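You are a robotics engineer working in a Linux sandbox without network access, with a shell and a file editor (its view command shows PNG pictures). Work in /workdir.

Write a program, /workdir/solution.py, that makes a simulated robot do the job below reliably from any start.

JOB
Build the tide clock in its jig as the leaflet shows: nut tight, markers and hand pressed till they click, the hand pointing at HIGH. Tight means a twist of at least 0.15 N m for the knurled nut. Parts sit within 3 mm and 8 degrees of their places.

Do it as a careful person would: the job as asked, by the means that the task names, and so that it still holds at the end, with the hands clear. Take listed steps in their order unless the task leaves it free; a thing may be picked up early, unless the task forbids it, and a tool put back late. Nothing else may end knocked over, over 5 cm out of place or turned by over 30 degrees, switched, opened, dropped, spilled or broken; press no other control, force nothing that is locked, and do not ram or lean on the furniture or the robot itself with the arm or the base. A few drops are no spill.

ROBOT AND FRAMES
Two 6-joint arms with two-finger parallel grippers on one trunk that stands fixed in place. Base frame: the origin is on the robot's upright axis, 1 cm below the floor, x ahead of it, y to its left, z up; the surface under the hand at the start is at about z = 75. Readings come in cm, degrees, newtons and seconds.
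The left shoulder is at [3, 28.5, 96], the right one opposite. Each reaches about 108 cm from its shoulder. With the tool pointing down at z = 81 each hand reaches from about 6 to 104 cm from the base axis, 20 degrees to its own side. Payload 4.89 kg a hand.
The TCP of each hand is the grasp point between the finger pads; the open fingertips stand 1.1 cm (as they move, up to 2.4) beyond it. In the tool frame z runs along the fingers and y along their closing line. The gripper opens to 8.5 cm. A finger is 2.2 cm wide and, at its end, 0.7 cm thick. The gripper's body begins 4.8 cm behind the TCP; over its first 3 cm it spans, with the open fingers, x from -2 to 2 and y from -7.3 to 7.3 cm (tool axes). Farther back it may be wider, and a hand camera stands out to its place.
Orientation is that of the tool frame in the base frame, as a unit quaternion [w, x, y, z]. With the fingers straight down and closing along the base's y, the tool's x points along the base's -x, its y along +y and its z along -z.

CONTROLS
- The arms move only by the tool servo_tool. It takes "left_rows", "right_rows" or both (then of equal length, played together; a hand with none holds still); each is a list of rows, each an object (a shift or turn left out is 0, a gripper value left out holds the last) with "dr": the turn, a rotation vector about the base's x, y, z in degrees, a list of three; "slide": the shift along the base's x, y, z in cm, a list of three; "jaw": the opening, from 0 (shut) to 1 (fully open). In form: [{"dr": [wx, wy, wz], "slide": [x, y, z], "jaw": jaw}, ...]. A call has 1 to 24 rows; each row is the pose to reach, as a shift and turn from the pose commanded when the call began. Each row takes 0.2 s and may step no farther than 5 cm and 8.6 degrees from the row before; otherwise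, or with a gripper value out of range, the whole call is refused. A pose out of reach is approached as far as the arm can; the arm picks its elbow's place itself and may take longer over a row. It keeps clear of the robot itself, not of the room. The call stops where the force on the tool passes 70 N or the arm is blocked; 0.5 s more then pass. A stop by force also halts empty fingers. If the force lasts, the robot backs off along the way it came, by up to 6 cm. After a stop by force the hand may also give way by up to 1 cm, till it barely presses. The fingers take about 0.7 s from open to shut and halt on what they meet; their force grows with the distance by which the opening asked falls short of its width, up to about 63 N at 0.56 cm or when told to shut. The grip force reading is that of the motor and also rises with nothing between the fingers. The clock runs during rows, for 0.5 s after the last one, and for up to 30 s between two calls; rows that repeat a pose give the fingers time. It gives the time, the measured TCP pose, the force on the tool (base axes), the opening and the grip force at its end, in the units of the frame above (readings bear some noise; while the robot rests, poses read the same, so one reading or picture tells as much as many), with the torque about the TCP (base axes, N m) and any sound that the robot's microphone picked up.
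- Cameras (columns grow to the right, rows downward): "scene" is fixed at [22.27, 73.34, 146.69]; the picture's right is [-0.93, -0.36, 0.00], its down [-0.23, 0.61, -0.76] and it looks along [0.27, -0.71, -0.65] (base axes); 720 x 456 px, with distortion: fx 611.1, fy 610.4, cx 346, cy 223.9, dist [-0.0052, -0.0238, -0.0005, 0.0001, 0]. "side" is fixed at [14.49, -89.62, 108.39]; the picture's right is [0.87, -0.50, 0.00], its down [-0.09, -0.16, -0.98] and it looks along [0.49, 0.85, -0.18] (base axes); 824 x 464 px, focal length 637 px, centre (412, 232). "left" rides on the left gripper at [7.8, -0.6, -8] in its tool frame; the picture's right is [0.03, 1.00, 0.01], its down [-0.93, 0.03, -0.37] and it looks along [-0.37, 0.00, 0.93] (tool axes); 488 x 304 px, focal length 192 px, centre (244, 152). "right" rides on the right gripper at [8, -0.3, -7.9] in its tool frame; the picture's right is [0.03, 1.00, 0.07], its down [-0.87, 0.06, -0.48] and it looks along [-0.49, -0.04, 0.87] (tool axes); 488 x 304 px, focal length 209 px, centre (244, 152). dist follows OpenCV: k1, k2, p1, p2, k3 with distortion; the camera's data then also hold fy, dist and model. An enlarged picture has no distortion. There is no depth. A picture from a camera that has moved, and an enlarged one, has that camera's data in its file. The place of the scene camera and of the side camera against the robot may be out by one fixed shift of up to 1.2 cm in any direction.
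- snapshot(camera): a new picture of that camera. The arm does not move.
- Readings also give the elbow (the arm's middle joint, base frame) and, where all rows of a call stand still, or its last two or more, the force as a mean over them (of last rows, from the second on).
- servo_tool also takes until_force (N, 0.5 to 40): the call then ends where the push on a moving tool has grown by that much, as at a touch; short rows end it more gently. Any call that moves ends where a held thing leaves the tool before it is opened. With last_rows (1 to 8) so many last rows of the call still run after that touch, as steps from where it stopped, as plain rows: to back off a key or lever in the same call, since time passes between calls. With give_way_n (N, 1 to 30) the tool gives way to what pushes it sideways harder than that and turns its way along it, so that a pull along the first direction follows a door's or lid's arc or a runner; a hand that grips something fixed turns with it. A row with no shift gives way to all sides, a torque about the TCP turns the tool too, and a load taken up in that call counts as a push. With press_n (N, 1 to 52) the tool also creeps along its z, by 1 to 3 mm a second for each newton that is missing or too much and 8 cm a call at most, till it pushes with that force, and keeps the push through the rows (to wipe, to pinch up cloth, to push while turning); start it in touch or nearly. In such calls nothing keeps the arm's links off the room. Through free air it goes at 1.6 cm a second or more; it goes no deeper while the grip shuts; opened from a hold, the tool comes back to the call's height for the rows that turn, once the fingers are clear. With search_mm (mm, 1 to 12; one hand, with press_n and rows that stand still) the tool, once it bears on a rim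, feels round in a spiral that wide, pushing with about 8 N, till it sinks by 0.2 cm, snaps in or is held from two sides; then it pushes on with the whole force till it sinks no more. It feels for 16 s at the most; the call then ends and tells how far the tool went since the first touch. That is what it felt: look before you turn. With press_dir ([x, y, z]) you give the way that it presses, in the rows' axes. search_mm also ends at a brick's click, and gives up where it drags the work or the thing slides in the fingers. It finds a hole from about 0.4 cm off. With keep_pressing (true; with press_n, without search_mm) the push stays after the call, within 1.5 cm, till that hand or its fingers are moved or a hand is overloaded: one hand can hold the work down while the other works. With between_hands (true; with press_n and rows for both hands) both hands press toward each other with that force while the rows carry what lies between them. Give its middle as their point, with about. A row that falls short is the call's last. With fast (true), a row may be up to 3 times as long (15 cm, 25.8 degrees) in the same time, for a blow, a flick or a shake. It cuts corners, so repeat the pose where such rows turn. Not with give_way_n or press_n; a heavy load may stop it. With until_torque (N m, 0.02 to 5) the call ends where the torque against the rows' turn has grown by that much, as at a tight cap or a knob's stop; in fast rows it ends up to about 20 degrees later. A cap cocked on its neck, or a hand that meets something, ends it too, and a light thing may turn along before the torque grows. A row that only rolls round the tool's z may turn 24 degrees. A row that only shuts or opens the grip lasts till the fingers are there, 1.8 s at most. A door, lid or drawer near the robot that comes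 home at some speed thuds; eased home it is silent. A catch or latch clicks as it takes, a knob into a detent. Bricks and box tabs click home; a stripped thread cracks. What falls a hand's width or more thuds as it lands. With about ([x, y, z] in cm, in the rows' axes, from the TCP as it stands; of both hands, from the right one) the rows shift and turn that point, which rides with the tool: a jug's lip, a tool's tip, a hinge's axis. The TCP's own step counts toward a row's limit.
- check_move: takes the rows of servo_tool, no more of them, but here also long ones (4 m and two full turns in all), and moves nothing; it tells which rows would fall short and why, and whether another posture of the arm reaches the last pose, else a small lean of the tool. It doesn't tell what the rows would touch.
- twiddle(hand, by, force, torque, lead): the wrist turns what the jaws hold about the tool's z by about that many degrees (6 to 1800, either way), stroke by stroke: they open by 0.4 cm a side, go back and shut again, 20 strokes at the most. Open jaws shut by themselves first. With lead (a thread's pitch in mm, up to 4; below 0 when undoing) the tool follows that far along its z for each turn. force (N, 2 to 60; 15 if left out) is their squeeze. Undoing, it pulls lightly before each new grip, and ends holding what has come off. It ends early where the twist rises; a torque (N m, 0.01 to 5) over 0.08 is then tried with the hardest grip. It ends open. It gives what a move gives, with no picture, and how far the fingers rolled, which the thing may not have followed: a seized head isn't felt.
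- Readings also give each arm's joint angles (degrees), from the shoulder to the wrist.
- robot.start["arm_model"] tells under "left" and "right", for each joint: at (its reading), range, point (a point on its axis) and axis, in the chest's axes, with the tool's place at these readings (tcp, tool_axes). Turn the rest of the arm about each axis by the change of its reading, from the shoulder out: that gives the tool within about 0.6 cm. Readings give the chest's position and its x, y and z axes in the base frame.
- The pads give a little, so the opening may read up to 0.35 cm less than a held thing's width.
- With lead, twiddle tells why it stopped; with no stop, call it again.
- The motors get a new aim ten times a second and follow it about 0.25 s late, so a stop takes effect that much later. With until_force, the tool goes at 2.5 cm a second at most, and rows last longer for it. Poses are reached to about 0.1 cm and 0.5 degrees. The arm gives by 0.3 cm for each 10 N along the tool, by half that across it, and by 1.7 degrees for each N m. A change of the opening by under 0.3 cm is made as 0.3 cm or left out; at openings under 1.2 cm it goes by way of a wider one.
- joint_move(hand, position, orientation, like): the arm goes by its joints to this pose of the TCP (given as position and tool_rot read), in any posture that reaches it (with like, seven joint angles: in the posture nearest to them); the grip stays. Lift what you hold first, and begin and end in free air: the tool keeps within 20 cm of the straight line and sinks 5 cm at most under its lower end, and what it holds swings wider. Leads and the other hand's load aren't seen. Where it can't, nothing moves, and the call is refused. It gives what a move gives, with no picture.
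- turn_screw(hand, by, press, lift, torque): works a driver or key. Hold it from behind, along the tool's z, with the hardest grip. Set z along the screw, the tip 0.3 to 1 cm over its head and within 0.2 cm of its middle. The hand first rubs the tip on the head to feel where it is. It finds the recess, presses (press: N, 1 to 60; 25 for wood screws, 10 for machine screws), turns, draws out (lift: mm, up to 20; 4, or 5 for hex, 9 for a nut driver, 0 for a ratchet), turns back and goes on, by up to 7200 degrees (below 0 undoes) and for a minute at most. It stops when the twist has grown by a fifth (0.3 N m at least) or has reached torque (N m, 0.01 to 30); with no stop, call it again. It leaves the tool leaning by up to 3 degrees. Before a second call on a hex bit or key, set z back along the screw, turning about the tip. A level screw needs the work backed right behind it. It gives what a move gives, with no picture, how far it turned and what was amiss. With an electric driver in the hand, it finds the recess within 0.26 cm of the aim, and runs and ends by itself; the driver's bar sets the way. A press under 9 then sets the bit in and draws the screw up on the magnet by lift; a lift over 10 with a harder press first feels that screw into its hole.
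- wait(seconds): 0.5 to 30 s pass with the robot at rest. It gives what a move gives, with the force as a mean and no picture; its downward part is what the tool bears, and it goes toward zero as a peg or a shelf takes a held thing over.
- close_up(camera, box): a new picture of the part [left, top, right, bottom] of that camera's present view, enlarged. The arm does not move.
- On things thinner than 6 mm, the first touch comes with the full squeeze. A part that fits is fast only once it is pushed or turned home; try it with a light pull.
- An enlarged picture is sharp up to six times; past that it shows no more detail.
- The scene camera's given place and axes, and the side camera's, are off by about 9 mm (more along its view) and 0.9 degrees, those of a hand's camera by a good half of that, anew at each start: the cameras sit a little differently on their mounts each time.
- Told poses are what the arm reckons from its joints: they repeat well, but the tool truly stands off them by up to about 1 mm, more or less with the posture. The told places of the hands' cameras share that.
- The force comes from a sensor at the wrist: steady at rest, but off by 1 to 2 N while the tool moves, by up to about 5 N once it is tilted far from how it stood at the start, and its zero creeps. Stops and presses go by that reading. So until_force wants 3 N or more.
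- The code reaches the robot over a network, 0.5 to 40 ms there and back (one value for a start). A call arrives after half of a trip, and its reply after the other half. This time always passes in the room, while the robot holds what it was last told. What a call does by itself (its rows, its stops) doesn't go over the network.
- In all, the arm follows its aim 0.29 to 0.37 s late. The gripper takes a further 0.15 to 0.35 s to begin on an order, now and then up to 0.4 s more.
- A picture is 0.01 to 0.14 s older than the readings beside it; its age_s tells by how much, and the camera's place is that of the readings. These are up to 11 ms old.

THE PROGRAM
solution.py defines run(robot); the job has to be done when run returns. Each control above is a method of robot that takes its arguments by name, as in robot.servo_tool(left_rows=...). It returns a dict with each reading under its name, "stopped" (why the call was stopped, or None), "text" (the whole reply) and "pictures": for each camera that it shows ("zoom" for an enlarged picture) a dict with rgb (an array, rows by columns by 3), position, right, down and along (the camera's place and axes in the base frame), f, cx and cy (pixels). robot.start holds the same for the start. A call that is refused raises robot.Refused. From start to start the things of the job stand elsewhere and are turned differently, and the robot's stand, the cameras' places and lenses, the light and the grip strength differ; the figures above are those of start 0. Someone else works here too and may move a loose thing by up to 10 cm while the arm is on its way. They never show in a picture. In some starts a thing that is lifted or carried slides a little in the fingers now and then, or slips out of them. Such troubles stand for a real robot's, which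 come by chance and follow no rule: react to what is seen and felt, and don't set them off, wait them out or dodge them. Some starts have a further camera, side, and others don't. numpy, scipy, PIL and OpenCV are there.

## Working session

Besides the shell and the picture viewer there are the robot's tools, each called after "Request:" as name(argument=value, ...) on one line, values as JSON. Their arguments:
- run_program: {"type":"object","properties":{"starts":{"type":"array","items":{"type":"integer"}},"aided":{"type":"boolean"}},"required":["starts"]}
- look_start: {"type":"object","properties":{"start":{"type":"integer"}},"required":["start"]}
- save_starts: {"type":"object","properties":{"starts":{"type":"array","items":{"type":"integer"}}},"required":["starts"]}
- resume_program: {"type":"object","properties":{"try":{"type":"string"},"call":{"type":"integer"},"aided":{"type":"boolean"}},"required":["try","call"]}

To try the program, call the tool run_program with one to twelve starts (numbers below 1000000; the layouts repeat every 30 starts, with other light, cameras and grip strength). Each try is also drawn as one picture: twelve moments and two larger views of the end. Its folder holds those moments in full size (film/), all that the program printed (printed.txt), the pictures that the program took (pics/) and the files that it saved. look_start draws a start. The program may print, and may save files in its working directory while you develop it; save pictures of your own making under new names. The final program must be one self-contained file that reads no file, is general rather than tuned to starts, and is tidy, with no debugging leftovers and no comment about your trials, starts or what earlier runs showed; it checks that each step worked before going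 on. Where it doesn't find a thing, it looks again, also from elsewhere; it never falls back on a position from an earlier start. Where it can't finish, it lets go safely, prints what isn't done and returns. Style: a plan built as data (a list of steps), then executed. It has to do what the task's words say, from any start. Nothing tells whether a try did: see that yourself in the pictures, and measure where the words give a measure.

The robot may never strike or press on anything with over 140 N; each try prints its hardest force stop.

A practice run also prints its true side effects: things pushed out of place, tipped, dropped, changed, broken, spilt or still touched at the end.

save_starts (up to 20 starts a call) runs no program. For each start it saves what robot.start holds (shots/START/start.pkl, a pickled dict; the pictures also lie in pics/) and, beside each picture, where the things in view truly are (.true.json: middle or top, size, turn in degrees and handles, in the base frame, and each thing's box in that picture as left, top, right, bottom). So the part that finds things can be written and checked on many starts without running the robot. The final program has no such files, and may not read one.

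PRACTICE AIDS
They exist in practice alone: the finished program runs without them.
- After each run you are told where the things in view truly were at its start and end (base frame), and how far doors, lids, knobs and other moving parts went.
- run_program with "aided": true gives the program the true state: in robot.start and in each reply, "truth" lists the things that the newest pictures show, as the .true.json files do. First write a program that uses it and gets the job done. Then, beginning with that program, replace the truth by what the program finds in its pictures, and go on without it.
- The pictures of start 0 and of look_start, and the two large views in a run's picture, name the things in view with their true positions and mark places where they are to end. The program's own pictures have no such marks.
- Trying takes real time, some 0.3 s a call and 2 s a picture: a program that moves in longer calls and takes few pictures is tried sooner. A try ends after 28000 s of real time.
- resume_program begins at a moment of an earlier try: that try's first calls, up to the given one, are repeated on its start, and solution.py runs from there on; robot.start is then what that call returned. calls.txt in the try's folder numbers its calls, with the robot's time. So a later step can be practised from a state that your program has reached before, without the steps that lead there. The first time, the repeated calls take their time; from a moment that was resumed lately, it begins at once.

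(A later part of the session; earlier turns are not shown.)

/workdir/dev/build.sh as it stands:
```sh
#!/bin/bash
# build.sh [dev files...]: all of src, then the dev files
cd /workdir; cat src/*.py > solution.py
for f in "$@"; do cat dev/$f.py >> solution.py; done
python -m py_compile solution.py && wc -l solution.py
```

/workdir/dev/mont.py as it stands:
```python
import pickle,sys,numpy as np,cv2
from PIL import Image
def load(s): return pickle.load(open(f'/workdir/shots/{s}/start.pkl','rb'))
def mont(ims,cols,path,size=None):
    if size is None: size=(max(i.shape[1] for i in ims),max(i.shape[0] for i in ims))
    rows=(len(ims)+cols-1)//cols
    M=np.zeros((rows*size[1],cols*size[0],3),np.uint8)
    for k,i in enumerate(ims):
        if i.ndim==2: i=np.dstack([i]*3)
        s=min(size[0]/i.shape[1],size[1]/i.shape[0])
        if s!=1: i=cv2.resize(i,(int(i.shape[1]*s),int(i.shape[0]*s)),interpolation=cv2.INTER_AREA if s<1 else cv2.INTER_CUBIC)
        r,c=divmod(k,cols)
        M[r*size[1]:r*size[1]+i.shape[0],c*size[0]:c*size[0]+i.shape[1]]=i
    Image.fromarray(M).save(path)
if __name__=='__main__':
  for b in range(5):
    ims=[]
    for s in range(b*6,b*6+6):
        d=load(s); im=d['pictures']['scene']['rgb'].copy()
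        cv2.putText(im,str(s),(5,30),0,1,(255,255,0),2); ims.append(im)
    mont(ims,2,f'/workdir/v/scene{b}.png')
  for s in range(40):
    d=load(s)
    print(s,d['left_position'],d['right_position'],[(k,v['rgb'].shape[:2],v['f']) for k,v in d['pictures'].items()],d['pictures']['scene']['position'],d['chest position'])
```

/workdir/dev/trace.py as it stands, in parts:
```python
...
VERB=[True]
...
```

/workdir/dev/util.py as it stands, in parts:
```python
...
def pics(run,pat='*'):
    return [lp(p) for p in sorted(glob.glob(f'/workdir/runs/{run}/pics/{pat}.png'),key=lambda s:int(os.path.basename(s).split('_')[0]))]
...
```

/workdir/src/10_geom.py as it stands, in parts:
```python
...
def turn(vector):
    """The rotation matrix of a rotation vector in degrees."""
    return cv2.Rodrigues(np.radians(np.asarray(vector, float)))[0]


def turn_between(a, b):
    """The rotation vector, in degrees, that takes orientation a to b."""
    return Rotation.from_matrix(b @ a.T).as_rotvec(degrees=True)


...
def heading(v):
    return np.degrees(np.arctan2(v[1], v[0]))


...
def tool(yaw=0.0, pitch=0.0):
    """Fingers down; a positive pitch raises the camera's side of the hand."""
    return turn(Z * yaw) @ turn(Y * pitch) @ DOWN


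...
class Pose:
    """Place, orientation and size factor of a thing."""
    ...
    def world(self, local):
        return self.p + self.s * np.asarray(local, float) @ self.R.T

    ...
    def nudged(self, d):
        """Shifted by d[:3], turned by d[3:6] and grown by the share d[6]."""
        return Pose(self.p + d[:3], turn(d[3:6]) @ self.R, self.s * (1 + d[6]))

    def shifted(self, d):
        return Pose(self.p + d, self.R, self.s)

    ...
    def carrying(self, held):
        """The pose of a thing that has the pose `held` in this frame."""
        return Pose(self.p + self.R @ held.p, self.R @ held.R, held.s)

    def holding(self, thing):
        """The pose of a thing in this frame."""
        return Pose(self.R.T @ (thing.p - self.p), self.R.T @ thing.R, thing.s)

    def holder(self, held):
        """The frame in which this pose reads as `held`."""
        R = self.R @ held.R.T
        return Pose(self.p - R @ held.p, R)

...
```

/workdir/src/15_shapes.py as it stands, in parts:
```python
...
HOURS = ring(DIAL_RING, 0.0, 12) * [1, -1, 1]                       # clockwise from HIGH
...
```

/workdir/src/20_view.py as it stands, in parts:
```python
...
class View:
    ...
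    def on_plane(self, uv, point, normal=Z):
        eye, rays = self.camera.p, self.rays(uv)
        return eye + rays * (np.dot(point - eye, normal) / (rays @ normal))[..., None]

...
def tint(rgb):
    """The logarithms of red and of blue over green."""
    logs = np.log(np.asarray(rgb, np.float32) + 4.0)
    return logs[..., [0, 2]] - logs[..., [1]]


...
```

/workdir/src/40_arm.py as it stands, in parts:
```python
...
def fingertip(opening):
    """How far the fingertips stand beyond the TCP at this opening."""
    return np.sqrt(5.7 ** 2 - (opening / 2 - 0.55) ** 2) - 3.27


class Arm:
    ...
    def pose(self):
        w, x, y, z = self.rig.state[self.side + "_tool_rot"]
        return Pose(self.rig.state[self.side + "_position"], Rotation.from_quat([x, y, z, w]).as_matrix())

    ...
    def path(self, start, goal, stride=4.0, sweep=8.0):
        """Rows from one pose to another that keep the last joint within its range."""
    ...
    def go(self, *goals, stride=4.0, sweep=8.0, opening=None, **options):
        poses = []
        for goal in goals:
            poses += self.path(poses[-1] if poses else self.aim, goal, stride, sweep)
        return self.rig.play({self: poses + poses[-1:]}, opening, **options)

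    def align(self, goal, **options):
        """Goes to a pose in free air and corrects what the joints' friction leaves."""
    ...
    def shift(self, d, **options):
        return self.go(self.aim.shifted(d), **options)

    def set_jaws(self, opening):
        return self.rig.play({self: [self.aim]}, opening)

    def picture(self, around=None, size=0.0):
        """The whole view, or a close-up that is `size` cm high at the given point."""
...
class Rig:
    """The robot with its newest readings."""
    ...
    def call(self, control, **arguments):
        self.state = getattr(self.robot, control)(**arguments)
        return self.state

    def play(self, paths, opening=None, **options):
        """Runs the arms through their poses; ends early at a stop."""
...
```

```bash
cd /workdir && head -c 2600 runs/009_start0/printed.txt; python - <<'E'
import sys;sys.path.insert(0,'dev')
from util import *
P=pics('009_start0','*zoom');print(len(P))
mont([p['rgb'][::-1,::-1].copy() for p in P],3,'v/m.png')
E
```

```text
  . t21.1  {'until_force': 5} L[59.84  8.09 78.94] F[-0.1  0.1  0.5] T[ 0.    0.01 -0.01] w5.38 g38.3 {'stopped': 'stopped in row 10 (left hand): FORCE'}
dz [0.03 0.04 0.06]
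TRUTH [([61.0, 8.1, 78.5], -88.0, 0, [76.1, 80.9])]
  . t37.9   L[60.67 41.22 79.88] F[ 0.  -0.1 -0.3] T[ 0.04 -0.04 -0.01] w6.98 g0.0 R[55.89 21.6  79.9 ] F[ 0.2 -1.8 -1. ] T[0.27 0.01 0.06] w7.06 g0.0 
  . t38.9   L[60.65 41.08 79.87] F[ 0.6  2.3 -1.1] T[ 0.12  0.   -0.03] w6.98 g0.1 R[56.01 21.74 79.87] F[ 0.  -4.4 -1.1] T[ 0.23  0.02 -0.02] w7.06 g0.1 
  . t40.0   L[60.62 41.09 79.91] F[ 2.8  8.5 -1.3] T[0.07 0.06 0.01] w6.98 g0.6 R[56.02 21.76 79.87] F[ -2.8 -10.3   0.6] T[0.16 0.   0.07] w7.06 g0.2 
  . t42.2   L[60.61 41.08 83.86] F[ 2.5  8.3 -1.4] T[0.06 0.   0.  ] w6.98 g0.4 R[56.04 21.73 83.77] F[-1.8 -9.3 -2.5] T[0.15 0.07 0.09] w7.06 g0.1 
  . t47.2   L[69.79  8.42 84.01] F[ 7.9  1.2 -0.8] T[ 0.02 -0.16 -0.03] w6.98 g0.7 R[49.9   7.79 83.8 ] F[-9.  -0.8 -3. ] T[-0.08 -0.06 -0.09] w7.06 g0.8 
  . t48.6   L[69.79  8.44 82.23] F[ 9.  1. -1.] T[ 0.05 -0.04 -0.07] w6.98 g0.5 R[49.92  7.82 82.07] F[-10.3  -1.4  -2.5] T[ 0.01 -0.19 -0.03] w7.06 g1.4 
TRUTH [([59.9, 8.2, 82.1], -88.0, 0, [81.4, 82.8])]
  . t54.0  {'until_force': 6} L[69.81  8.37 78.21] F[ 0.8  0.5 -0.3] T[-0.04 -0.06  0.07] w6.98 g0.0 R[49.97  7.84 78.07] F[-4.7 -1.5 -3. ] T[ 0.26 -0.16  0.05] w6.98 g0.0 {'stopped': 'stopped in row 22 (left hand): FORCE'}
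TRUTH [([59.9, 8.1, 78.3], -88.0, 0, [77.7, 78.9])]
  . t55.4   L[71.29  8.45 78.25] F[-0.2 -0.3 -0.4] T[ 0.05 -0.04 -0.03] w6.98 g0.1 R[48.7   7.77 78.11] F[-1.2 -1.8 -2.7] T[ 0.26 -0.24  0.06] w7.06 g0.0 
  . t57.0   R[48.65  7.75 93.13] F[-0.1 -1.1 -2. ] T[ 0.16 -0.06  0.04] w7.06 g0.0 
  . t58.6   L[71.31  8.41 93.3 ] F[0.  0.4 0.1] T[-0.02  0.02 -0.03] w6.98 g0.1 
TRUTH [([59.9, 8.1, 78.3], -88.0, 0, [77.7, 78.8])]
  . t61.5   L[57.03 18.95 88.02] F[ 1.2 -0.5 -0.6] T[ 0.07  0.06 -0.01] w8.46 g0.1 
  . t63.3   R[55.67 -9.36 86.6 ] F[-0.9 -0.8 -0.6] T[ 0.12 -0.12  0.  ] w3.24 g0.0 
  . t64.5   R[55.69 -9.37 80.52] F[-0.5 -1.5 -0.7] T[ 0.22 -0.06  0.01] w3.24 g0.0 
  . t65.5   R[55.58 -9.33 80.61] F[ 0.1 -1.1 -1.4] T[0.15 0.   0.  ] w3.24 g0.0 
  . t66.5   R[55.6  -9.32 80.62] F[-0.7 -0.8 -0.9] T[ 0.12 -0.09  0.01] w3.24 g0.0 
  . t67.5   R[55.46 -9.29 80.49] F[-1.  -0.9 -0.9] T[ 0.13 -0.15  0.01] w3.24 g0.1 
  . t68.6   R[55.45 -9.25 78.5 ] F[-0.3 -0.8 -0.4] T[ 0.12 -0.02  0.01] w3.24 g0.1 
  . t69.6   R[55.53 -9.36 78.62] F[ 0.4 -0.9 -0.1] T[ 0.13  0.05 -0.02] w3.24 g0.1 
  . t70.6   R[55.49 -9.25 78.54] F[ 0.2 -1.1 -0.2] T[ 0.16  0.04 -0.01] w3.24 g0.0 
  .10
```

View /workdir/v/m.png

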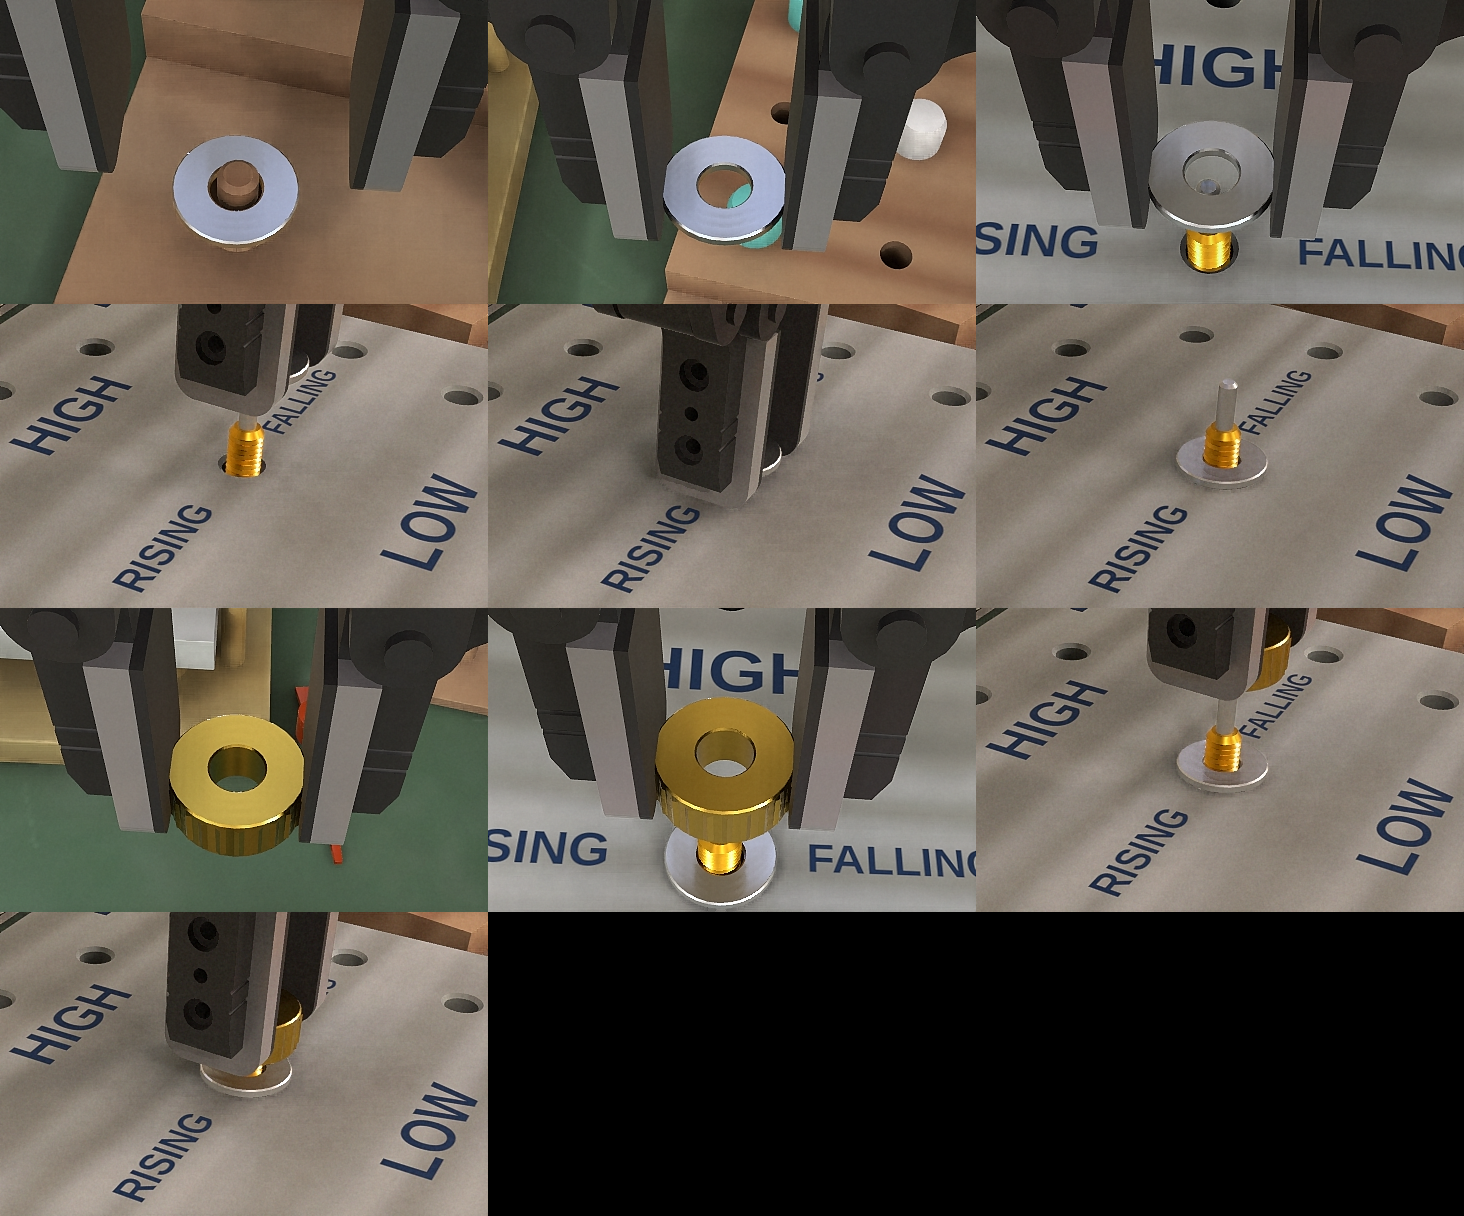

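```bash
cd /workdir && tail -3 runs/009_start0/calls.txt; cat > dev/e7.py <<'E'
def tr(robot,name,cam='scene'):
    t=robot.snapshot(camera=cam)['truth']; print('TRUTH',[(x['centre'],x['yaw'],x['tilt'],x['foot_top_z']) for x in t if name in x['name'] and abs(x['centre'][1]-8)<9])
J=Pose([59.83,8.06,76.09],turn(Z*1.75))
def run(robot):
    rig=Rig(robot);L,R=rig.arms
    G=Pose(J.p+Z*2.73,J.R,.9667)
    def spy(p=G.p+Z,size=7): L.picture(p,size)
    for k in range(4):
        r=rig.call('twiddle',hand='right',by=1800,force=20,torque=.25,lead=1.0);tr(robot,'nut','left')
        if k==0: print(r['text'][:600])
        if 'twist' in r['text']: break
    R.aim=R.pose;R.shift(Z*8);spy()
    VERB[0]=False
    # marker
    W=Pose([58.5,-22.4,76.57]);g=Pose(W.p+Z*(fingertip(1.64)+.25),tool())
    R.go(g.shifted(Z*9),opening=2.8);R.align(g.shifted(Z*1.6));R.go(g);R.set_jaws(1.2);held=R.pose.holding(W);held.p[1]=0
    VERB[0]=True
    R.shift(Z*.5);R.shift(Z*9);R.picture(R.pose.carrying(held).p,5)
    VERB[0]=False
    H=G.world(HOURS[0]);g=Pose(H).holder(held);R.go(g.shifted(Z*6));R.align(g.shifted(Z*1.3));R.picture(H+Z,5);spy(H+Z)
    VERB[0]=True
    for z in np.arange(1.1,-1.3,-.15):
        R.go(g.shifted(Z*z));print('cmd %.2f meas %.2f'%(z,R.pose.p[2]-g.p[2]))
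    spy(H+Z);R.go(R.pose);R.set_jaws(2.8);R.shift(Z*8);spy(H+Z);tr(robot,'marker','left')
E
dev/build.sh trace e7
```

```text
78 100.4 s close_up
79 103.8 s servo_tool
80 103.8 s close_up
739 solution.py
```

Request:
resume_program(try="009_start0", call=80, aided=true)

```text
start 0: the program ran to its end; ended at 304 s after 47 calls; force stops 0; side effects: none; picture: runs/010_start0/film.png
truly, at the start (base frame, cm): clock movement middle [39.4, 19.2, 77.3], turned 13.0 degrees; tide dial middle [58.3, 31.4, 79.7], turned -14.0 degrees; dial washer middle [55.5, -9.3, 76.4], turned -176.0 degrees; sea glass marker middle [58.5, -22.4, 76.7], turned -84.0 degrees; sea glass marker middle [51.9, -21.8, 76.2], turned 117.0 degrees; sea glass marker middle [64.5, -29.4, 75.8], turned -3.0 degrees; sea glass marker middle [64.3, -14.8, 76.7], turned -51.0 degrees; sea glass marker middle [68.7, -15.6, 76.7], turned -166.0 degrees; sea glass marker middle [69.1, -4.2, 75.8], turned 69.0 degrees; sea glass marker middle [56.2, -15.4, 76.2], turned 2.0 degrees; sea glass marker middle [67.2, -24.0, 76.7], turned -150.0 degrees; sea glass marker middle [69.4, -11.4, 76.7], turned 20.0 degrees; sea glass marker middle [68.0, -19.8, 76.7], turned -25.0 degrees; sea glass marker middle [60.7, -9.9, 76.7], turned -138.0 degrees; sea glass marker middle [63.6, -19.0, 76.7], turned 121.0 degrees; knurled nut middle [41.9, -2.0, 75.4], turned 170.0 degrees
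truly, at the end (base frame, cm): clock movement middle [61.0, 8.1, 78.5], turned -89.0 degrees; tide dial middle [59.9, 8.1, 78.3], turned -88.0 degrees; dial washer middle [59.8, 8.1, 78.9], turned -180.0 degrees; sea glass marker middle [66.6, 8.3, 79.0], turned -83.0 degrees; sea glass marker middle [51.6, -20.9, 76.2], turned 112.0 degrees; sea glass marker middle [64.5, -29.4, 75.8], turned -3.0 degrees; sea glass marker middle [64.3, -14.8, 76.7], turned -51.0 degrees; sea glass marker middle [68.7, -15.6, 76.7], turned -166.0 degrees; sea glass marker middle [69.1, -4.2, 75.8], turned 69.0 degrees; sea glass marker middle [56.7, -15.3, 76.2], turned 3.0 degrees; sea glass marker middle [67.2, -24.0, 76.7], turned -150.0 degrees; sea glass marker middle [69.4, -11.4, 76.7], turned 20.0 degrees; sea glass marker middle [68.0, -19.8, 76.7], turned -25.0 degrees; sea glass marker middle [60.7, -9.9, 76.7], turned -138.0 degrees; sea glass marker middle [63.6, -19.0, 76.7], turned 121.0 degrees; knurled nut middle [59.8, 8.1, 79.5], turned 64.0 degrees
wrist rose to the torque asked for', 'fingers rolled': 306.0, 'strokes': 4}
TRUTH [([59.8, 8.1, 79.5], 64.0, 0, [79.0, 79.9])]
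  . t267.7   R[59.77  8.14 90.02] F[-0.1 -0.6 -1.1] T[ 0.08 -0.05 -0.01] w3.16 g0.1 
  . t277.9   R[ 58.52 -22.37  79.67] F[-1.  -0.3 -1.5] T[ 0.04 -0.16 -0.01] w1.64 g34.5 
  . t279.3   R[ 58.53 -22.36  88.66] F[-1.2 -0.7 -1.5] T[ 0.09 -0.17 -0.01] w1.64 g34.5 
  . t284.0   R[66.54  8.28 82.52] F[-1.  -1.2 -1.2] T[ 0.16 -0.15  0.02] w1.64 g34.7 
cmd 1.10 meas 1.10
  . t285.0   R[66.54  8.29 82.34] F[ 0.  -0.5  0. ] T[ 0.12 -0.05  0.01] w1.64 g34.6 
cmd 0.95 meas 0.92
  . t286.0   R[66.55  8.29 82.13] F[-0.4 -0.5 -0.3] T[ 0.08 -0.07  0.01] w1.64 g34.5 
cmd 0.80 meas 0.71
  . t287.0   R[66.54  8.28 82.03] F[-0.9 -0.6 -0.4] T[ 0.08 -0.14  0.02] w1.64 g34.0 
cmd 0.65 meas 0.61
  . t288.1   R[66.54  8.27 81.85] F[-1.2 -0.6 -1.3] T[ 0.08 -0.16  0.  ] w1.64 g34.7 
cmd 0.50 meas 0.43
  . t289.1   R[66.56  8.27 81.74] F[-0.3  0.  -1.1] T[-0.01 -0.03 -0.01] w1.64 g35.0 
cmd 0.35 meas 0.32
  . t290.1   R[66.54  8.28 81.59] F[ 0.2 -0.5  0. ] T[ 0.08  0.04 -0.01] w1.64 g34.7 
cmd 0.20 meas 0.17
  . t291.1   R[66.54  8.29 81.59] F[ 0.  -0.5  2.8] T[0.04 0.09 0.  ] w1.64 g34.4 
cmd 0.05 meas 0.17
  . t292.1   R[66.55  8.3  81.57] F[-0.5 -0.5  4.6] T[0.03 0.05 0.  ] w1.64 g34.5 
cmd -0.10 meas 0.15
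  . t293.1   R[66.57  8.32 81.56] F[-0.9 -1.1  6.7] T[0.07 0.08 0.  ] w1.64 g34.4 
cmd -0.25 meas 0.14
  . t294.2   R[66.58  8.35 81.56] F[-2.  -1.7 10.8] T[ 0.03  0.09 -0.01] w1.64 g34.3 
cmd -0.40 meas 0.14
  . t295.2   R[66.58  8.35 81.56] F[-0.3 -1.1 11.6] T[ 0.02  0.02 -0.01] w1.64 g34.6 
cmd -0.55 meas 0.14
  . t296.2   R[66.57  8.33 81.47] F[-3.4 -2.8 15.6] T[ 0.01  0.09 -0.01] w1.64 g34.6 {'heard': 'snap'}
cmd -0.70 meas 0.05
  . t297.2   R[66.58  8.33 81.46] F[-4.1 -3.  17.5] T[ 0.    0.09 -0.02] w1.64 g34.5 
cmd -0.85 meas 0.04
  . t298.2   R[66.58  8.34 81.46] F[-5.2 -3.8 21.7] T[-0.01  0.07 -0.02] w1.64 g34.2 
cmd -1.00 meas 0.04
  . t299.2   R[66.59  8.34 81.46] F[-5.5 -4.2 23.4] T[-0.01  0.1  -0.03] w1.64 g34.6 
cmd -1.15 meas 0.04
  . t300.3   R[66.58  8.34 81.46] F[-4.5 -3.7 26.7] T[-0.04  0.02 -0.01] w1.64 g34.5 
cmd -1.30 meas 0.04
  . t301.3   R[66.57  8.35 81.47] F[-0.9 -0.3  2.6] T[-0.02 -0.07  0.  ] w1.64 g34.6 
  . t302.7   R[66.55  8.31 81.37] F[-0.7  0.3  0.1] T[-0.05 -0.1   0.01] w2.77 g0.1 
  . t303.9   R[66.57  8.33 89.44] F[-0.5 -0.2 -1.7] T[ 0.02 -0.08  0.  ] w2.77 g0.0 
TRUTH [([66.6, 8.3, 79.0], -83.0, 0, [77.9, 80.2])]
```

```bash
cd /workdir && head -c 2400 runs/010_start0/printed.txt; tail -2 runs/010_start0/calls.txt;python - <<'E'
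import sys;sys.path.insert(0,'dev')
from util import *
P=pics('010_start0','*zoom');print(len(P))
mont([p['rgb'][::-1,::-1].copy() for p in P],3,'v/m.png')
E
```

```text
  . t167.2 twiddle {'hand': 'right', 'by': 1800, 'force': 20, 'torque': 0.25, 'lead': 1.0} R[59.76  8.1  82.08] F[-0.2 -0.4 -1.4] T[ 0.06 -0.03  0.  ] w3.16 g0.1 {'fingers rolled': 1020.0, 'strokes': 7}
TRUTH [([59.8, 8.1, 79.8], -129.0, 0, [79.4, 80.2])]
time_s: 167.2
left_position: [56.96, 18.98, 88.06]
left_tool_rot: [0.187, 0.488, 0.846, -0.105]
left_force: [0.4, -1.2, -1.0]
left_mean force: [0.45, -1.06, -1.07]
left_ft_torque: [0.13, -0.09, 0.03]
left_width: 8.46
left_grasp_force: 0.1
left_joint angles: [1.2, 14.3, 0.0, 124.4, 152.5, 69.2, -56.3]
left_elbow: [16.51, 41.1, 137.19]
right_position: [59.76, 8.1, 82.08]
right_tool_rot: [-0.001, 0.868, 0.496, -0.005]
right_force: [-0.2, -0.4, -1.4]
right_mean force: [-0.15, -0.45, -1.23]
right_ft_torque: [0.06, -0.03, 0.0]
right_width: 3.16
right_grasp_force: 0.1
right_joint angles: [32.4, 43.3,
  . t229.8 twiddle {'hand': 'right', 'by': 1800, 'force': 20, 'torque': 0.25, 'lead': 1.0} R[59.79  8.14 82.07] F[-0.7 -0.3 -0.4] T[ 0.04 -0.1   0.  ] w3.16 g0.1 {'fingers rolled': 900.0, 'strokes': 6}
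TRUTH [([59.8, 8.1, 79.6], 54.0, 0, [79.1, 80.0])]
  . t266.5 twiddle {'hand': 'right', 'by': 1800, 'force': 20, 'torque': 0.25, 'lead': 1.0} R[59.76  8.12 82.02] F[-0.6 -0.4 -1.5] T[ 0.05 -0.09  0.01] w3.12 g0.0 {'stopped': 'the twist at the wrist rose to the torque asked for', 'fingers rolled': 306.0, 'strokes': 4}
TRUTH [([59.8, 8.1, 79.5], 64.0, 0, [79.0, 79.9])]
  . t267.7   R[59.77  8.14 90.02] F[-0.1 -0.6 -1.1] T[ 0.08 -0.05 -0.01] w3.16 g0.1 
  . t277.9   R[ 58.52 -22.37  79.67] F[-1.  -0.3 -1.5] T[ 0.04 -0.16 -0.01] w1.64 g34.5 
  . t279.3   R[ 58.53 -22.36  88.66] F[-1.2 -0.7 -1.5] T[ 0.09 -0.17 -0.01] w1.64 g34.5 
  . t284.0   R[66.54  8.28 82.52] F[-1.  -1.2 -1.2] T[ 0.16 -0.15  0.02] w1.64 g34.7 
cmd 1.10 meas 1.10
  . t285.0   R[66.54  8.29 82.34] F[ 0.  -0.5  0. ] T[ 0.12 -0.05  0.01] w1.64 g34.6 
cmd 0.95 meas 0.92
  . t286.0   R[66.55  8.29 82.13] F[-0.4 -0.5 -0.3] T[ 0.08 -0.07  0.01] w1.64 g34.5 
cmd 0.80 meas 0.71
  . t287.0   R[66.54  8.28 82.03] F[-0.9 -0.6 -0.4] T[ 0.08 -0.14  0.02] w1.64 g34.0 
cmd 0.65 meas 0.61
  . t288.1   R[66.54  8.27 81.85] F[-1.2 -0.6 -1.3] T[ 0.08 -0.16  0.  ] w1.64 g34.7 
cmd 0.50 meas 0.43
  . t289.1   R[66.56  8.27 81.74] F[-0.3  0.  -1.1] T[-0.01 -0.03 -0.01] w1.64 g35.0 
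cmd 0.35 meas 0.32
  . t290.1   R[66.54  8.28 81.59] F[ 0.2 -0.5  0. ] T[ 0.08  0.04 -0.01] w1.64126 303.9 s close_up
127 304.0 s snapshot
7
```

View /workdir/v/m.png

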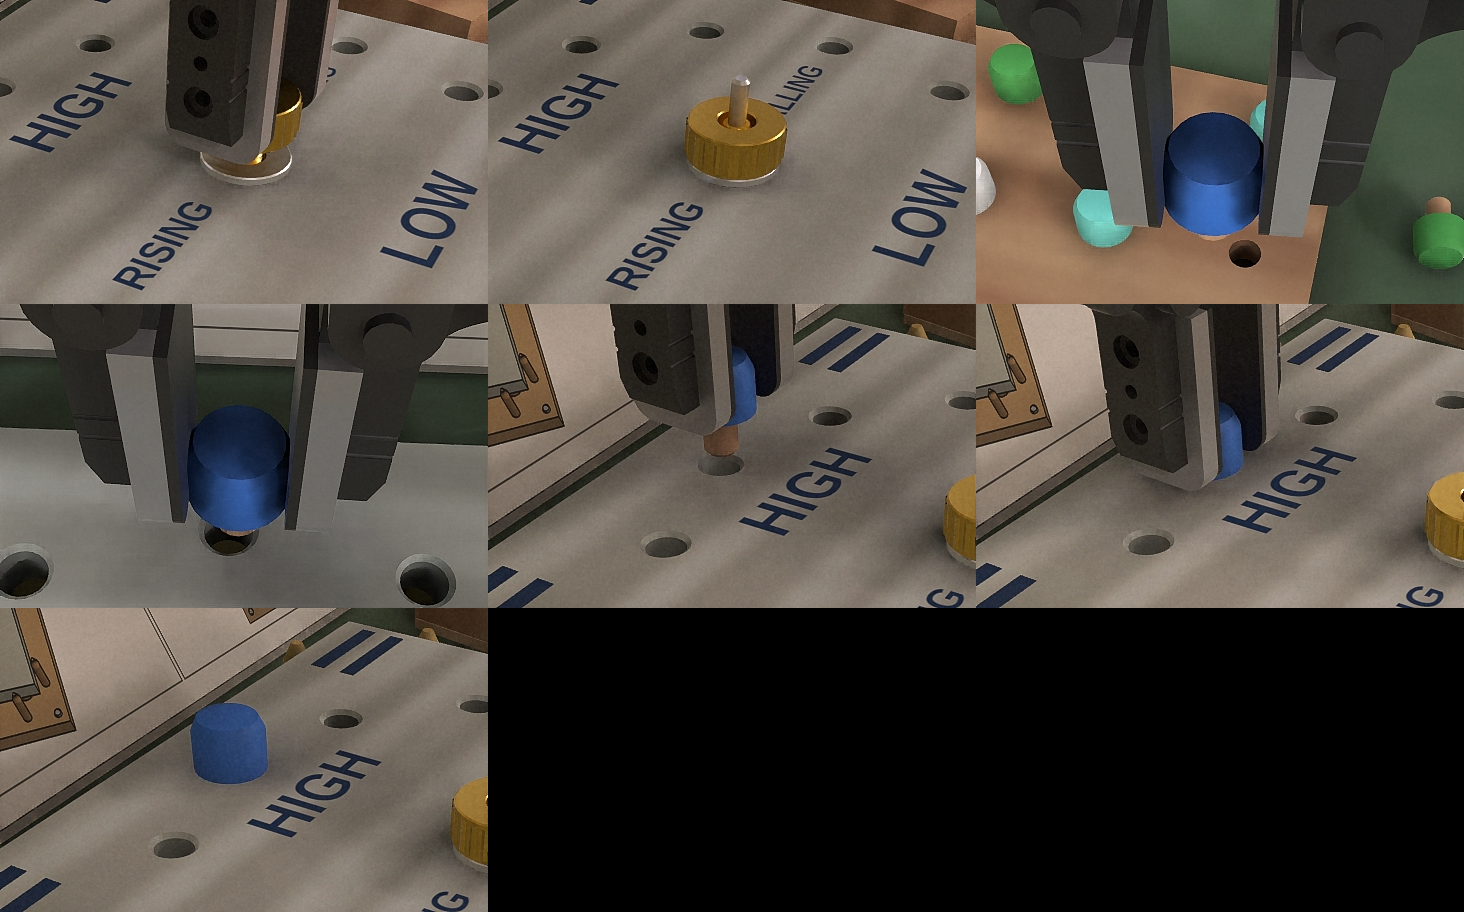

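```bash
cd /workdir && cat > dev/e8.py <<'E'
def tr(robot,name,cam='scene'):
    t=robot.snapshot(camera=cam)['truth']; print('TRUTH',[(x['centre'],x['yaw'],x['tilt'],x['foot_top_z']) for x in t if name in x['name'] and abs(x['centre'][1]-8)<9])
J=Pose([59.84,8.08,76.09],turn(Z*1.75))
def run(robot):
    rig=Rig(robot);L,R=rig.arms
    G=Pose(J.p+Z*2.75,J.R,.9667)
    def spy(p=G.p+Z,size=7): L.picture(p,size)
    VERB[0]=False
    rng=np.random.default_rng(0)
    for mode in ('plain','dither','ditherR','slow'):
        E=[]
        for k in range(10):
            g=Pose([60,0,88]+rng.uniform(-3,3,3)*[1,1,0],tool(rng.uniform(-30,30),rng.uniform(-20,20)))
            ps=R.path(R.aim,g.shifted(Z*3));ps+=R.path(ps[-1],g,.3 if mode=='slow' else 4)
            if mode=='dither': ps+=[g.shifted(a*np.array([np.cos(i*2.2),np.sin(i*2.2),0])) for i,a in enumerate(np.linspace(.3,0,10))]
            if mode=='ditherR': ps+=[g.nudged(np.r_[0,0,0,a*np.array([np.cos(i*2.2),np.sin(i*2.2),0]),0]) for i,a in enumerate(np.linspace(1.2,0,10))]
            rig.play({R:ps+[g]});E.append(np.r_[10*(R.pose.p-g.p),turn_between(g.R,R.pose.R)])
        print(mode,np.mean(E,0),np.std(E,0))
    # lying marker
    R.go(Pose([62,-29.4,86],tool()),opening=8.5);v=R.picture([64.5,-29.4,75.8],5)
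    c=np.array([64.2,-29.4,75.82]);d=turn(Z*-3)@X
    Mk=Pose(c+d*.2,np.array([Z,np.cross(-d,Z),-d]).T)
    Rm=tool(-3,-45);corner=np.array([1.1,0,fingertip(1.64)])
    g=Pose(Mk.p-d*.42-Z*.8-Rm@corner,Rm)
    R.go(g.shifted(Z*8),opening=3);R.align(g.shifted(Z*2));R.picture(Mk.p,5);R.go(g,until_force=5,stride=.2);R.set_jaws(1.0)
    held=R.pose.holding(Mk);held.p[1]=0;print(R.opening);R.shift(Z*10);R.picture(R.pose.carrying(held).p,5)
    H=G.world(HOURS[2]);Rm=tool(0,45);g=Pose(H-Rm@held.p,Rm)
    R.go(g.shifted(Z*6));R.align(g.shifted(Z*1.3));R.picture(H+Z,5);spy(H+Z)
    VERB[0]=True
    R.go(g.shifted(-Z*.3),stride=.15,until_force=5);print(R.pose.p-g.p)
    r=rig.play({R:[R.aim]*4},press_n=30,search_mm=4,press_dir=[0,0,-1]);print(R.pose.p-g.p);spy(H+Z)
    R.set_jaws(2.8);R.shift(Z*8);spy(H+Z);tr(robot,'marker','left')
    # hand
    VERB[0]=False
    R.go(Pose([52,-4.2,88],tool()),opening=8.5);v=R.picture([50,-4.3,75.2],10)
    t=tint(v.smooth);m=(t[...,0]>.8);P=v.on_plane(np.argwhere(m)[:,::-1],Z*75.2);u=np.linalg.svd(P-P.mean(0),full_matrices=False)[2][0];u*=-np.sign(u[0]);print(heading(u))
    W=Pose([51.5,-4.23,75],turn(Z*heading(u)));g=Pose(W.p+Z*(fingertip(1.35)+.3),tool(W.yaw+90))
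    R.go(g.shifted(Z*8),opening=2.4);R.align(g.shifted(Z*1.6));R.go(g);R.set_jaws(.8);held=R.pose.holding(W);held.p[1]=0;print(R.opening)
    R.shift(Z*9);R.picture(R.pose.carrying(held).p,9)
    g=G.holder(held);R.go(g.shifted(Z*6));R.align(g.shifted(Z*2.4));spy()
    VERB[0]=True
    for z in np.arange(2.1,-.3,-.2):
        r=R.go(g.shifted(Z*z));print('cmd %.2f meas %.2f'%(z,R.pose.p[2]-g.p[2]))
        if r.get('heard'):break
    spy();R.go(R.pose);R.set_jaws(2.8);R.shift(Z*8);spy(size=12)
E
dev/build.sh trace e8
```

```text
760 solution.py
```

Request:
resume_program(try="010_start0", call=127, aided=true)

```text
start 0: the program ran to its end; ended at 504 s after 90 calls; force stops 0; side effects: none; picture: runs/011_start0/film.png
truly, at the start (base frame, cm): clock movement middle [39.4, 19.2, 77.3], turned 13.0 degrees; tide dial middle [58.3, 31.4, 79.7], turned -14.0 degrees; dial washer middle [55.5, -9.3, 76.4], turned -176.0 degrees; sea glass marker middle [58.5, -22.4, 76.7], turned -84.0 degrees; sea glass marker middle [51.9, -21.8, 76.2], turned 117.0 degrees; sea glass marker middle [64.5, -29.4, 75.8], turned -3.0 degrees; sea glass marker middle [64.3, -14.8, 76.7], turned -51.0 degrees; sea glass marker middle [68.7, -15.6, 76.7], turned -166.0 degrees; sea glass marker middle [69.1, -4.2, 75.8], turned 69.0 degrees; sea glass marker middle [56.2, -15.4, 76.2], turned 2.0 degrees; sea glass marker middle [67.2, -24.0, 76.7], turned -150.0 degrees; sea glass marker middle [69.4, -11.4, 76.7], turned 20.0 degrees; sea glass marker middle [68.0, -19.8, 76.7], turned -25.0 degrees; sea glass marker middle [60.7, -9.9, 76.7], turned -138.0 degrees; sea glass marker middle [63.6, -19.0, 76.7], turned 121.0 degrees; knurled nut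 middle [41.9, -2.0, 75.4], turned 170.0 degrees
truly, at the end (base frame, cm): clock movement middle [61.0, 8.0, 78.5], turned -89.0 degrees; tide dial middle [59.9, 8.0, 78.3], turned -88.0 degrees; dial washer middle [59.8, 8.0, 78.9], turned -180.0 degrees; sea glass marker middle [66.6, 8.2, 79.0], turned -84.0 degrees; sea glass marker middle [51.6, -20.9, 76.2], turned 112.0 degrees; sea glass marker middle [63.4, 2.3, 79.1], turned 1.0 degrees; sea glass marker middle [64.3, -14.8, 76.7], turned -51.0 degrees; sea glass marker middle [68.7, -15.6, 76.7], turned -166.0 degrees; sea glass marker middle [69.1, -4.2, 75.8], turned 69.0 degrees; sea glass marker middle [56.7, -15.3, 76.2], turned 3.0 degrees; sea glass marker middle [67.2, -24.0, 76.7], turned -150.0 degrees; sea glass marker middle [69.4, -11.4, 76.7], turned 20.0 degrees; sea glass marker middle [68.0, -19.8, 76.7], turned -25.0 degrees; sea glass marker middle [60.7, -9.9, 76.7], turned -138.0 degrees; sea glass marker middle [63.6, -19.0, 76.7], turned 121.0 degrees; knurled nut middle [59.9, 8.0, 79.5], turned 63.0 degrees
plain [-0.2   0.11 -0.15 -0.1   0.09  0.04] [0.25 0.32 0.31 0.15 0.15 0.11]
dither [ 0.05  0.42  0.04 -0.09  0.08 -0.01] [0.19 0.18 0.14 0.17 0.13 0.11]
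ditherR [ 0.08  0.3   0.01 -0.07  0.04 -0.04] [0.19 0.16 0.2  0.17 0.14 0.14]
slow [ 0.13  0.12 -0.01 -0.12  0.08 -0.07] [0.12 0.11 0.24 0.13 0.15 0.11]
1.64
  . t452.8   R[65.04  2.4  81.5 ] F[-0.5  1.7  2.8] T[-0.19 -0.33  0.13] w1.64 g54.7 {'the right wrist leant on something, up to 8 N': ''}
  . t454.3  {'until_force': 5} R[65.06  2.38 81.35] F[-0.5  1.8  4.4] T[-0.17 -0.32  0.14] w1.64 g55.0 {'stopped': 'stopped in row 5 (right hand): FORCE'}
[ 0.02 -0.03  1.13]
  . t471.6  {'press_n': 30, 'search_mm': 4, 'press_dir': [0, 0, -1]} R[64.84  2.16 81.38] F[14.8 11.1  9.7] T[ 0.03 -0.52 -0.02] w1.64 g54.6 {'the right tool went since the first touch': [-0.21, -0.23, 0.04]}
[-0.2  -0.25  1.16]
  . t473.2   R[64.87  2.15 81.4 ] F[0.2 2.1 2.6] T[-0.24 -0.22  0.17] w2.77 g0.1 
  . t474.4   R[64.24  2.02 89.03] F[0.9 2.1 2.8] T[-0.24 -0.16  0.18] w2.77 g0.0 
TRUTH [([66.5, 8.2, 79.0], -84.0, 0, [77.9, 80.2]), ([63.3, 2.3, 79.1], 1.0, 0, [78.0, 80.3])]
-171.91060889762073
1.33
  . t495.5   R[59.84  8.04 83.67] F[-1.3 -0.4 -0.7] T[ 0.05 -0.2   0.  ] w1.33 g37.9 
cmd 2.10 meas 2.09
  . t496.5   R[59.85  8.01 83.49] F[-1.5 -1.3 -0.4] T[ 0.18 -0.16 -0.01] w1.33 g37.9 
cmd 1.90 meas 1.91
  . t497.6   R[59.85  8.05 83.28] F[-0.7 -1.1 -1.4] T[ 0.15 -0.12  0.02] w1.33 g37.5 
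cmd 1.70 meas 1.70
  . t498.6   R[59.86  8.03 83.07] F[-1.3 -0.7 -0.6] T[ 0.09 -0.22  0.01] w1.33 g37.1 
cmd 1.50 meas 1.49
  . t499.6   R[59.84  8.03 82.89] F[-0.2  0.  -0.5] T[-0.01 -0.03  0.01] w1.33 g37.8 
cmd 1.30 meas 1.31
  . t500.6   R[59.81  8.05 82.77] F[-1.  -0.9  1.8] T[ 0.08 -0.03  0.02] w1.33 g37.9 {'heard': 'snap'}
cmd 1.10 meas 1.19
  . t501.6   R[59.8   8.05 82.77] F[-0.5 -0.8 -0.6] T[ 0.12 -0.1   0.02] w1.33 g37.4 
  . t502.9   R[59.8   8.05 82.77] F[-0.7 -0.7 -0.8] T[ 0.09 -0.12  0.01] w2.81 g0.1 
  . t504.1   R[59.83  8.06 90.77] F[-0.9 -1.8 -1.4] T[ 0.25 -0.14 -0.02] w2.81 g0.0
```

```bash
cd /workdir && head -c 1300 runs/011_start0/printed.txt; python - <<'E'
import sys;sys.path.insert(0,'dev')
from util import *
P=pics('011_start0','*zoom');print(len(P))
mont([p['rgb'][::-1,::-1].copy() for p in P],4,'v/m.png',size=(400,250))
E
```

```text
plain [-0.2   0.11 -0.15 -0.1   0.09  0.04] [0.25 0.32 0.31 0.15 0.15 0.11]
dither [ 0.05  0.42  0.04 -0.09  0.08 -0.01] [0.19 0.18 0.14 0.17 0.13 0.11]
ditherR [ 0.08  0.3   0.01 -0.07  0.04 -0.04] [0.19 0.16 0.2  0.17 0.14 0.14]
slow [ 0.13  0.12 -0.01 -0.12  0.08 -0.07] [0.12 0.11 0.24 0.13 0.15 0.11]
1.64
  . t452.8   R[65.04  2.4  81.5 ] F[-0.5  1.7  2.8] T[-0.19 -0.33  0.13] w1.64 g54.7 {'the right wrist leant on something, up to 8 N': ''}
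  . t454.3  {'until_force': 5} R[65.06  2.38 81.35] F[-0.5  1.8  4.4] T[-0.17 -0.32  0.14] w1.64 g55.0 {'stopped': 'stopped in row 5 (right hand): FORCE'}
[ 0.02 -0.03  1.13]
  . t471.6  {'press_n': 30, 'search_mm': 4, 'press_dir': [0, 0, -1]} R[64.84  2.16 81.38] F[14.8 11.1  9.7] T[ 0.03 -0.52 -0.02] w1.64 g54.6 {'the right tool went since the first touch': [-0.21, -0.23, 0.04]}
[-0.2  -0.25  1.16]
  . t473.2   R[64.87  2.15 81.4 ] F[0.2 2.1 2.6] T[-0.24 -0.22  0.17] w2.77 g0.1 
  . t474.4   R[64.24  2.02 89.03] F[0.9 2.1 2.8] T[-0.24 -0.16  0.18] w2.77 g0.0 
TRUTH [([66.5, 8.2, 79.0], -84.0, 0, [77.9, 80.2]), ([63.3, 2.3, 79.1], 1.0, 0, [78.0, 80.3])]
-171.91060889762073
1.33
  . t495.5   R[59.84  8.04 83.67] F[-1.3 -0.4 -0.7] T[ 0.05 -0.2   0.  ] w1.33 g37.9 
cmd 2.10 meas 2.09
  . t496.5   R[59.85  8.01 83.49] F[-1.5 -1.3 -0.4] T[ 0.12
```

View /workdir/v/m.png

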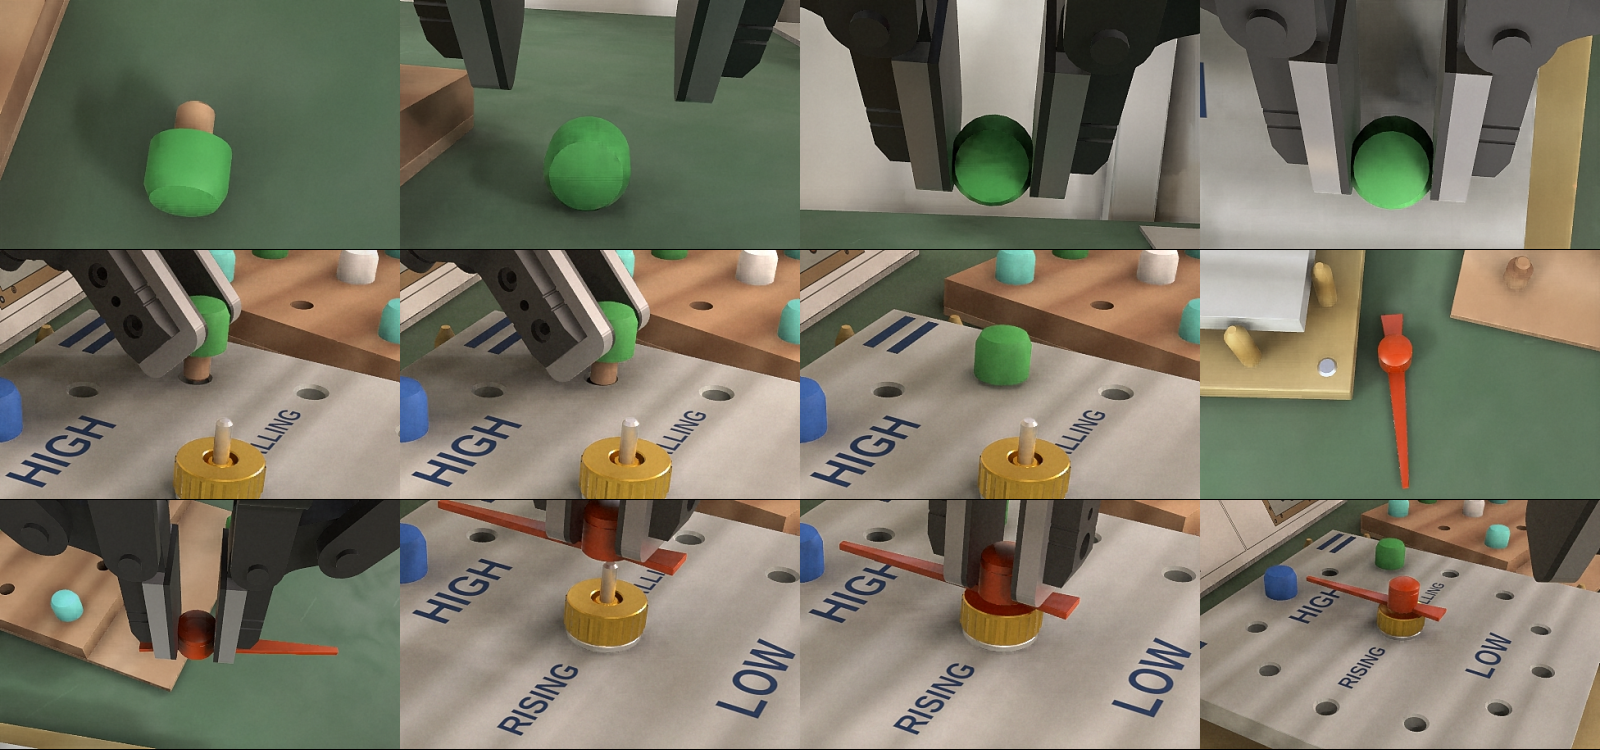

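```bash
cd /workdir
ls runs/011_start0/film runs/009_start0/film; python - <<'E'
import sys;sys.path.insert(0,'dev')
from util import *
ims=[load(s)['pictures']['side']['rgb'] for s in range(12) if 'side' in load(s)['pictures']][:4]
fs=sorted(glob.glob('runs/011_start0/film/*.png'))
ims+=[np.array(Image.open(f).convert('RGB')) for f in (fs[-1],fs[9])]
mont(ims,2,'v/m.png',size=(760,440))
E
```

```text
runs/009_start0/film:
00_0s.png
01_11s.png
02_23s.png
03_28s.png
04_39s.png
05_49s.png
06_54s.png
07_67s.png
08_77s.png
09_83s.png
10_94s.png
11_104s.png

runs/011_start0/film:
00_104s.png
01_167s.png
02_266s.png
03_282s.png
04_297s.png
05_332s.png
06_350s.png
07_389s.png
08_411s.png
09_434s.png
10_497s.png
11_504s.png
```

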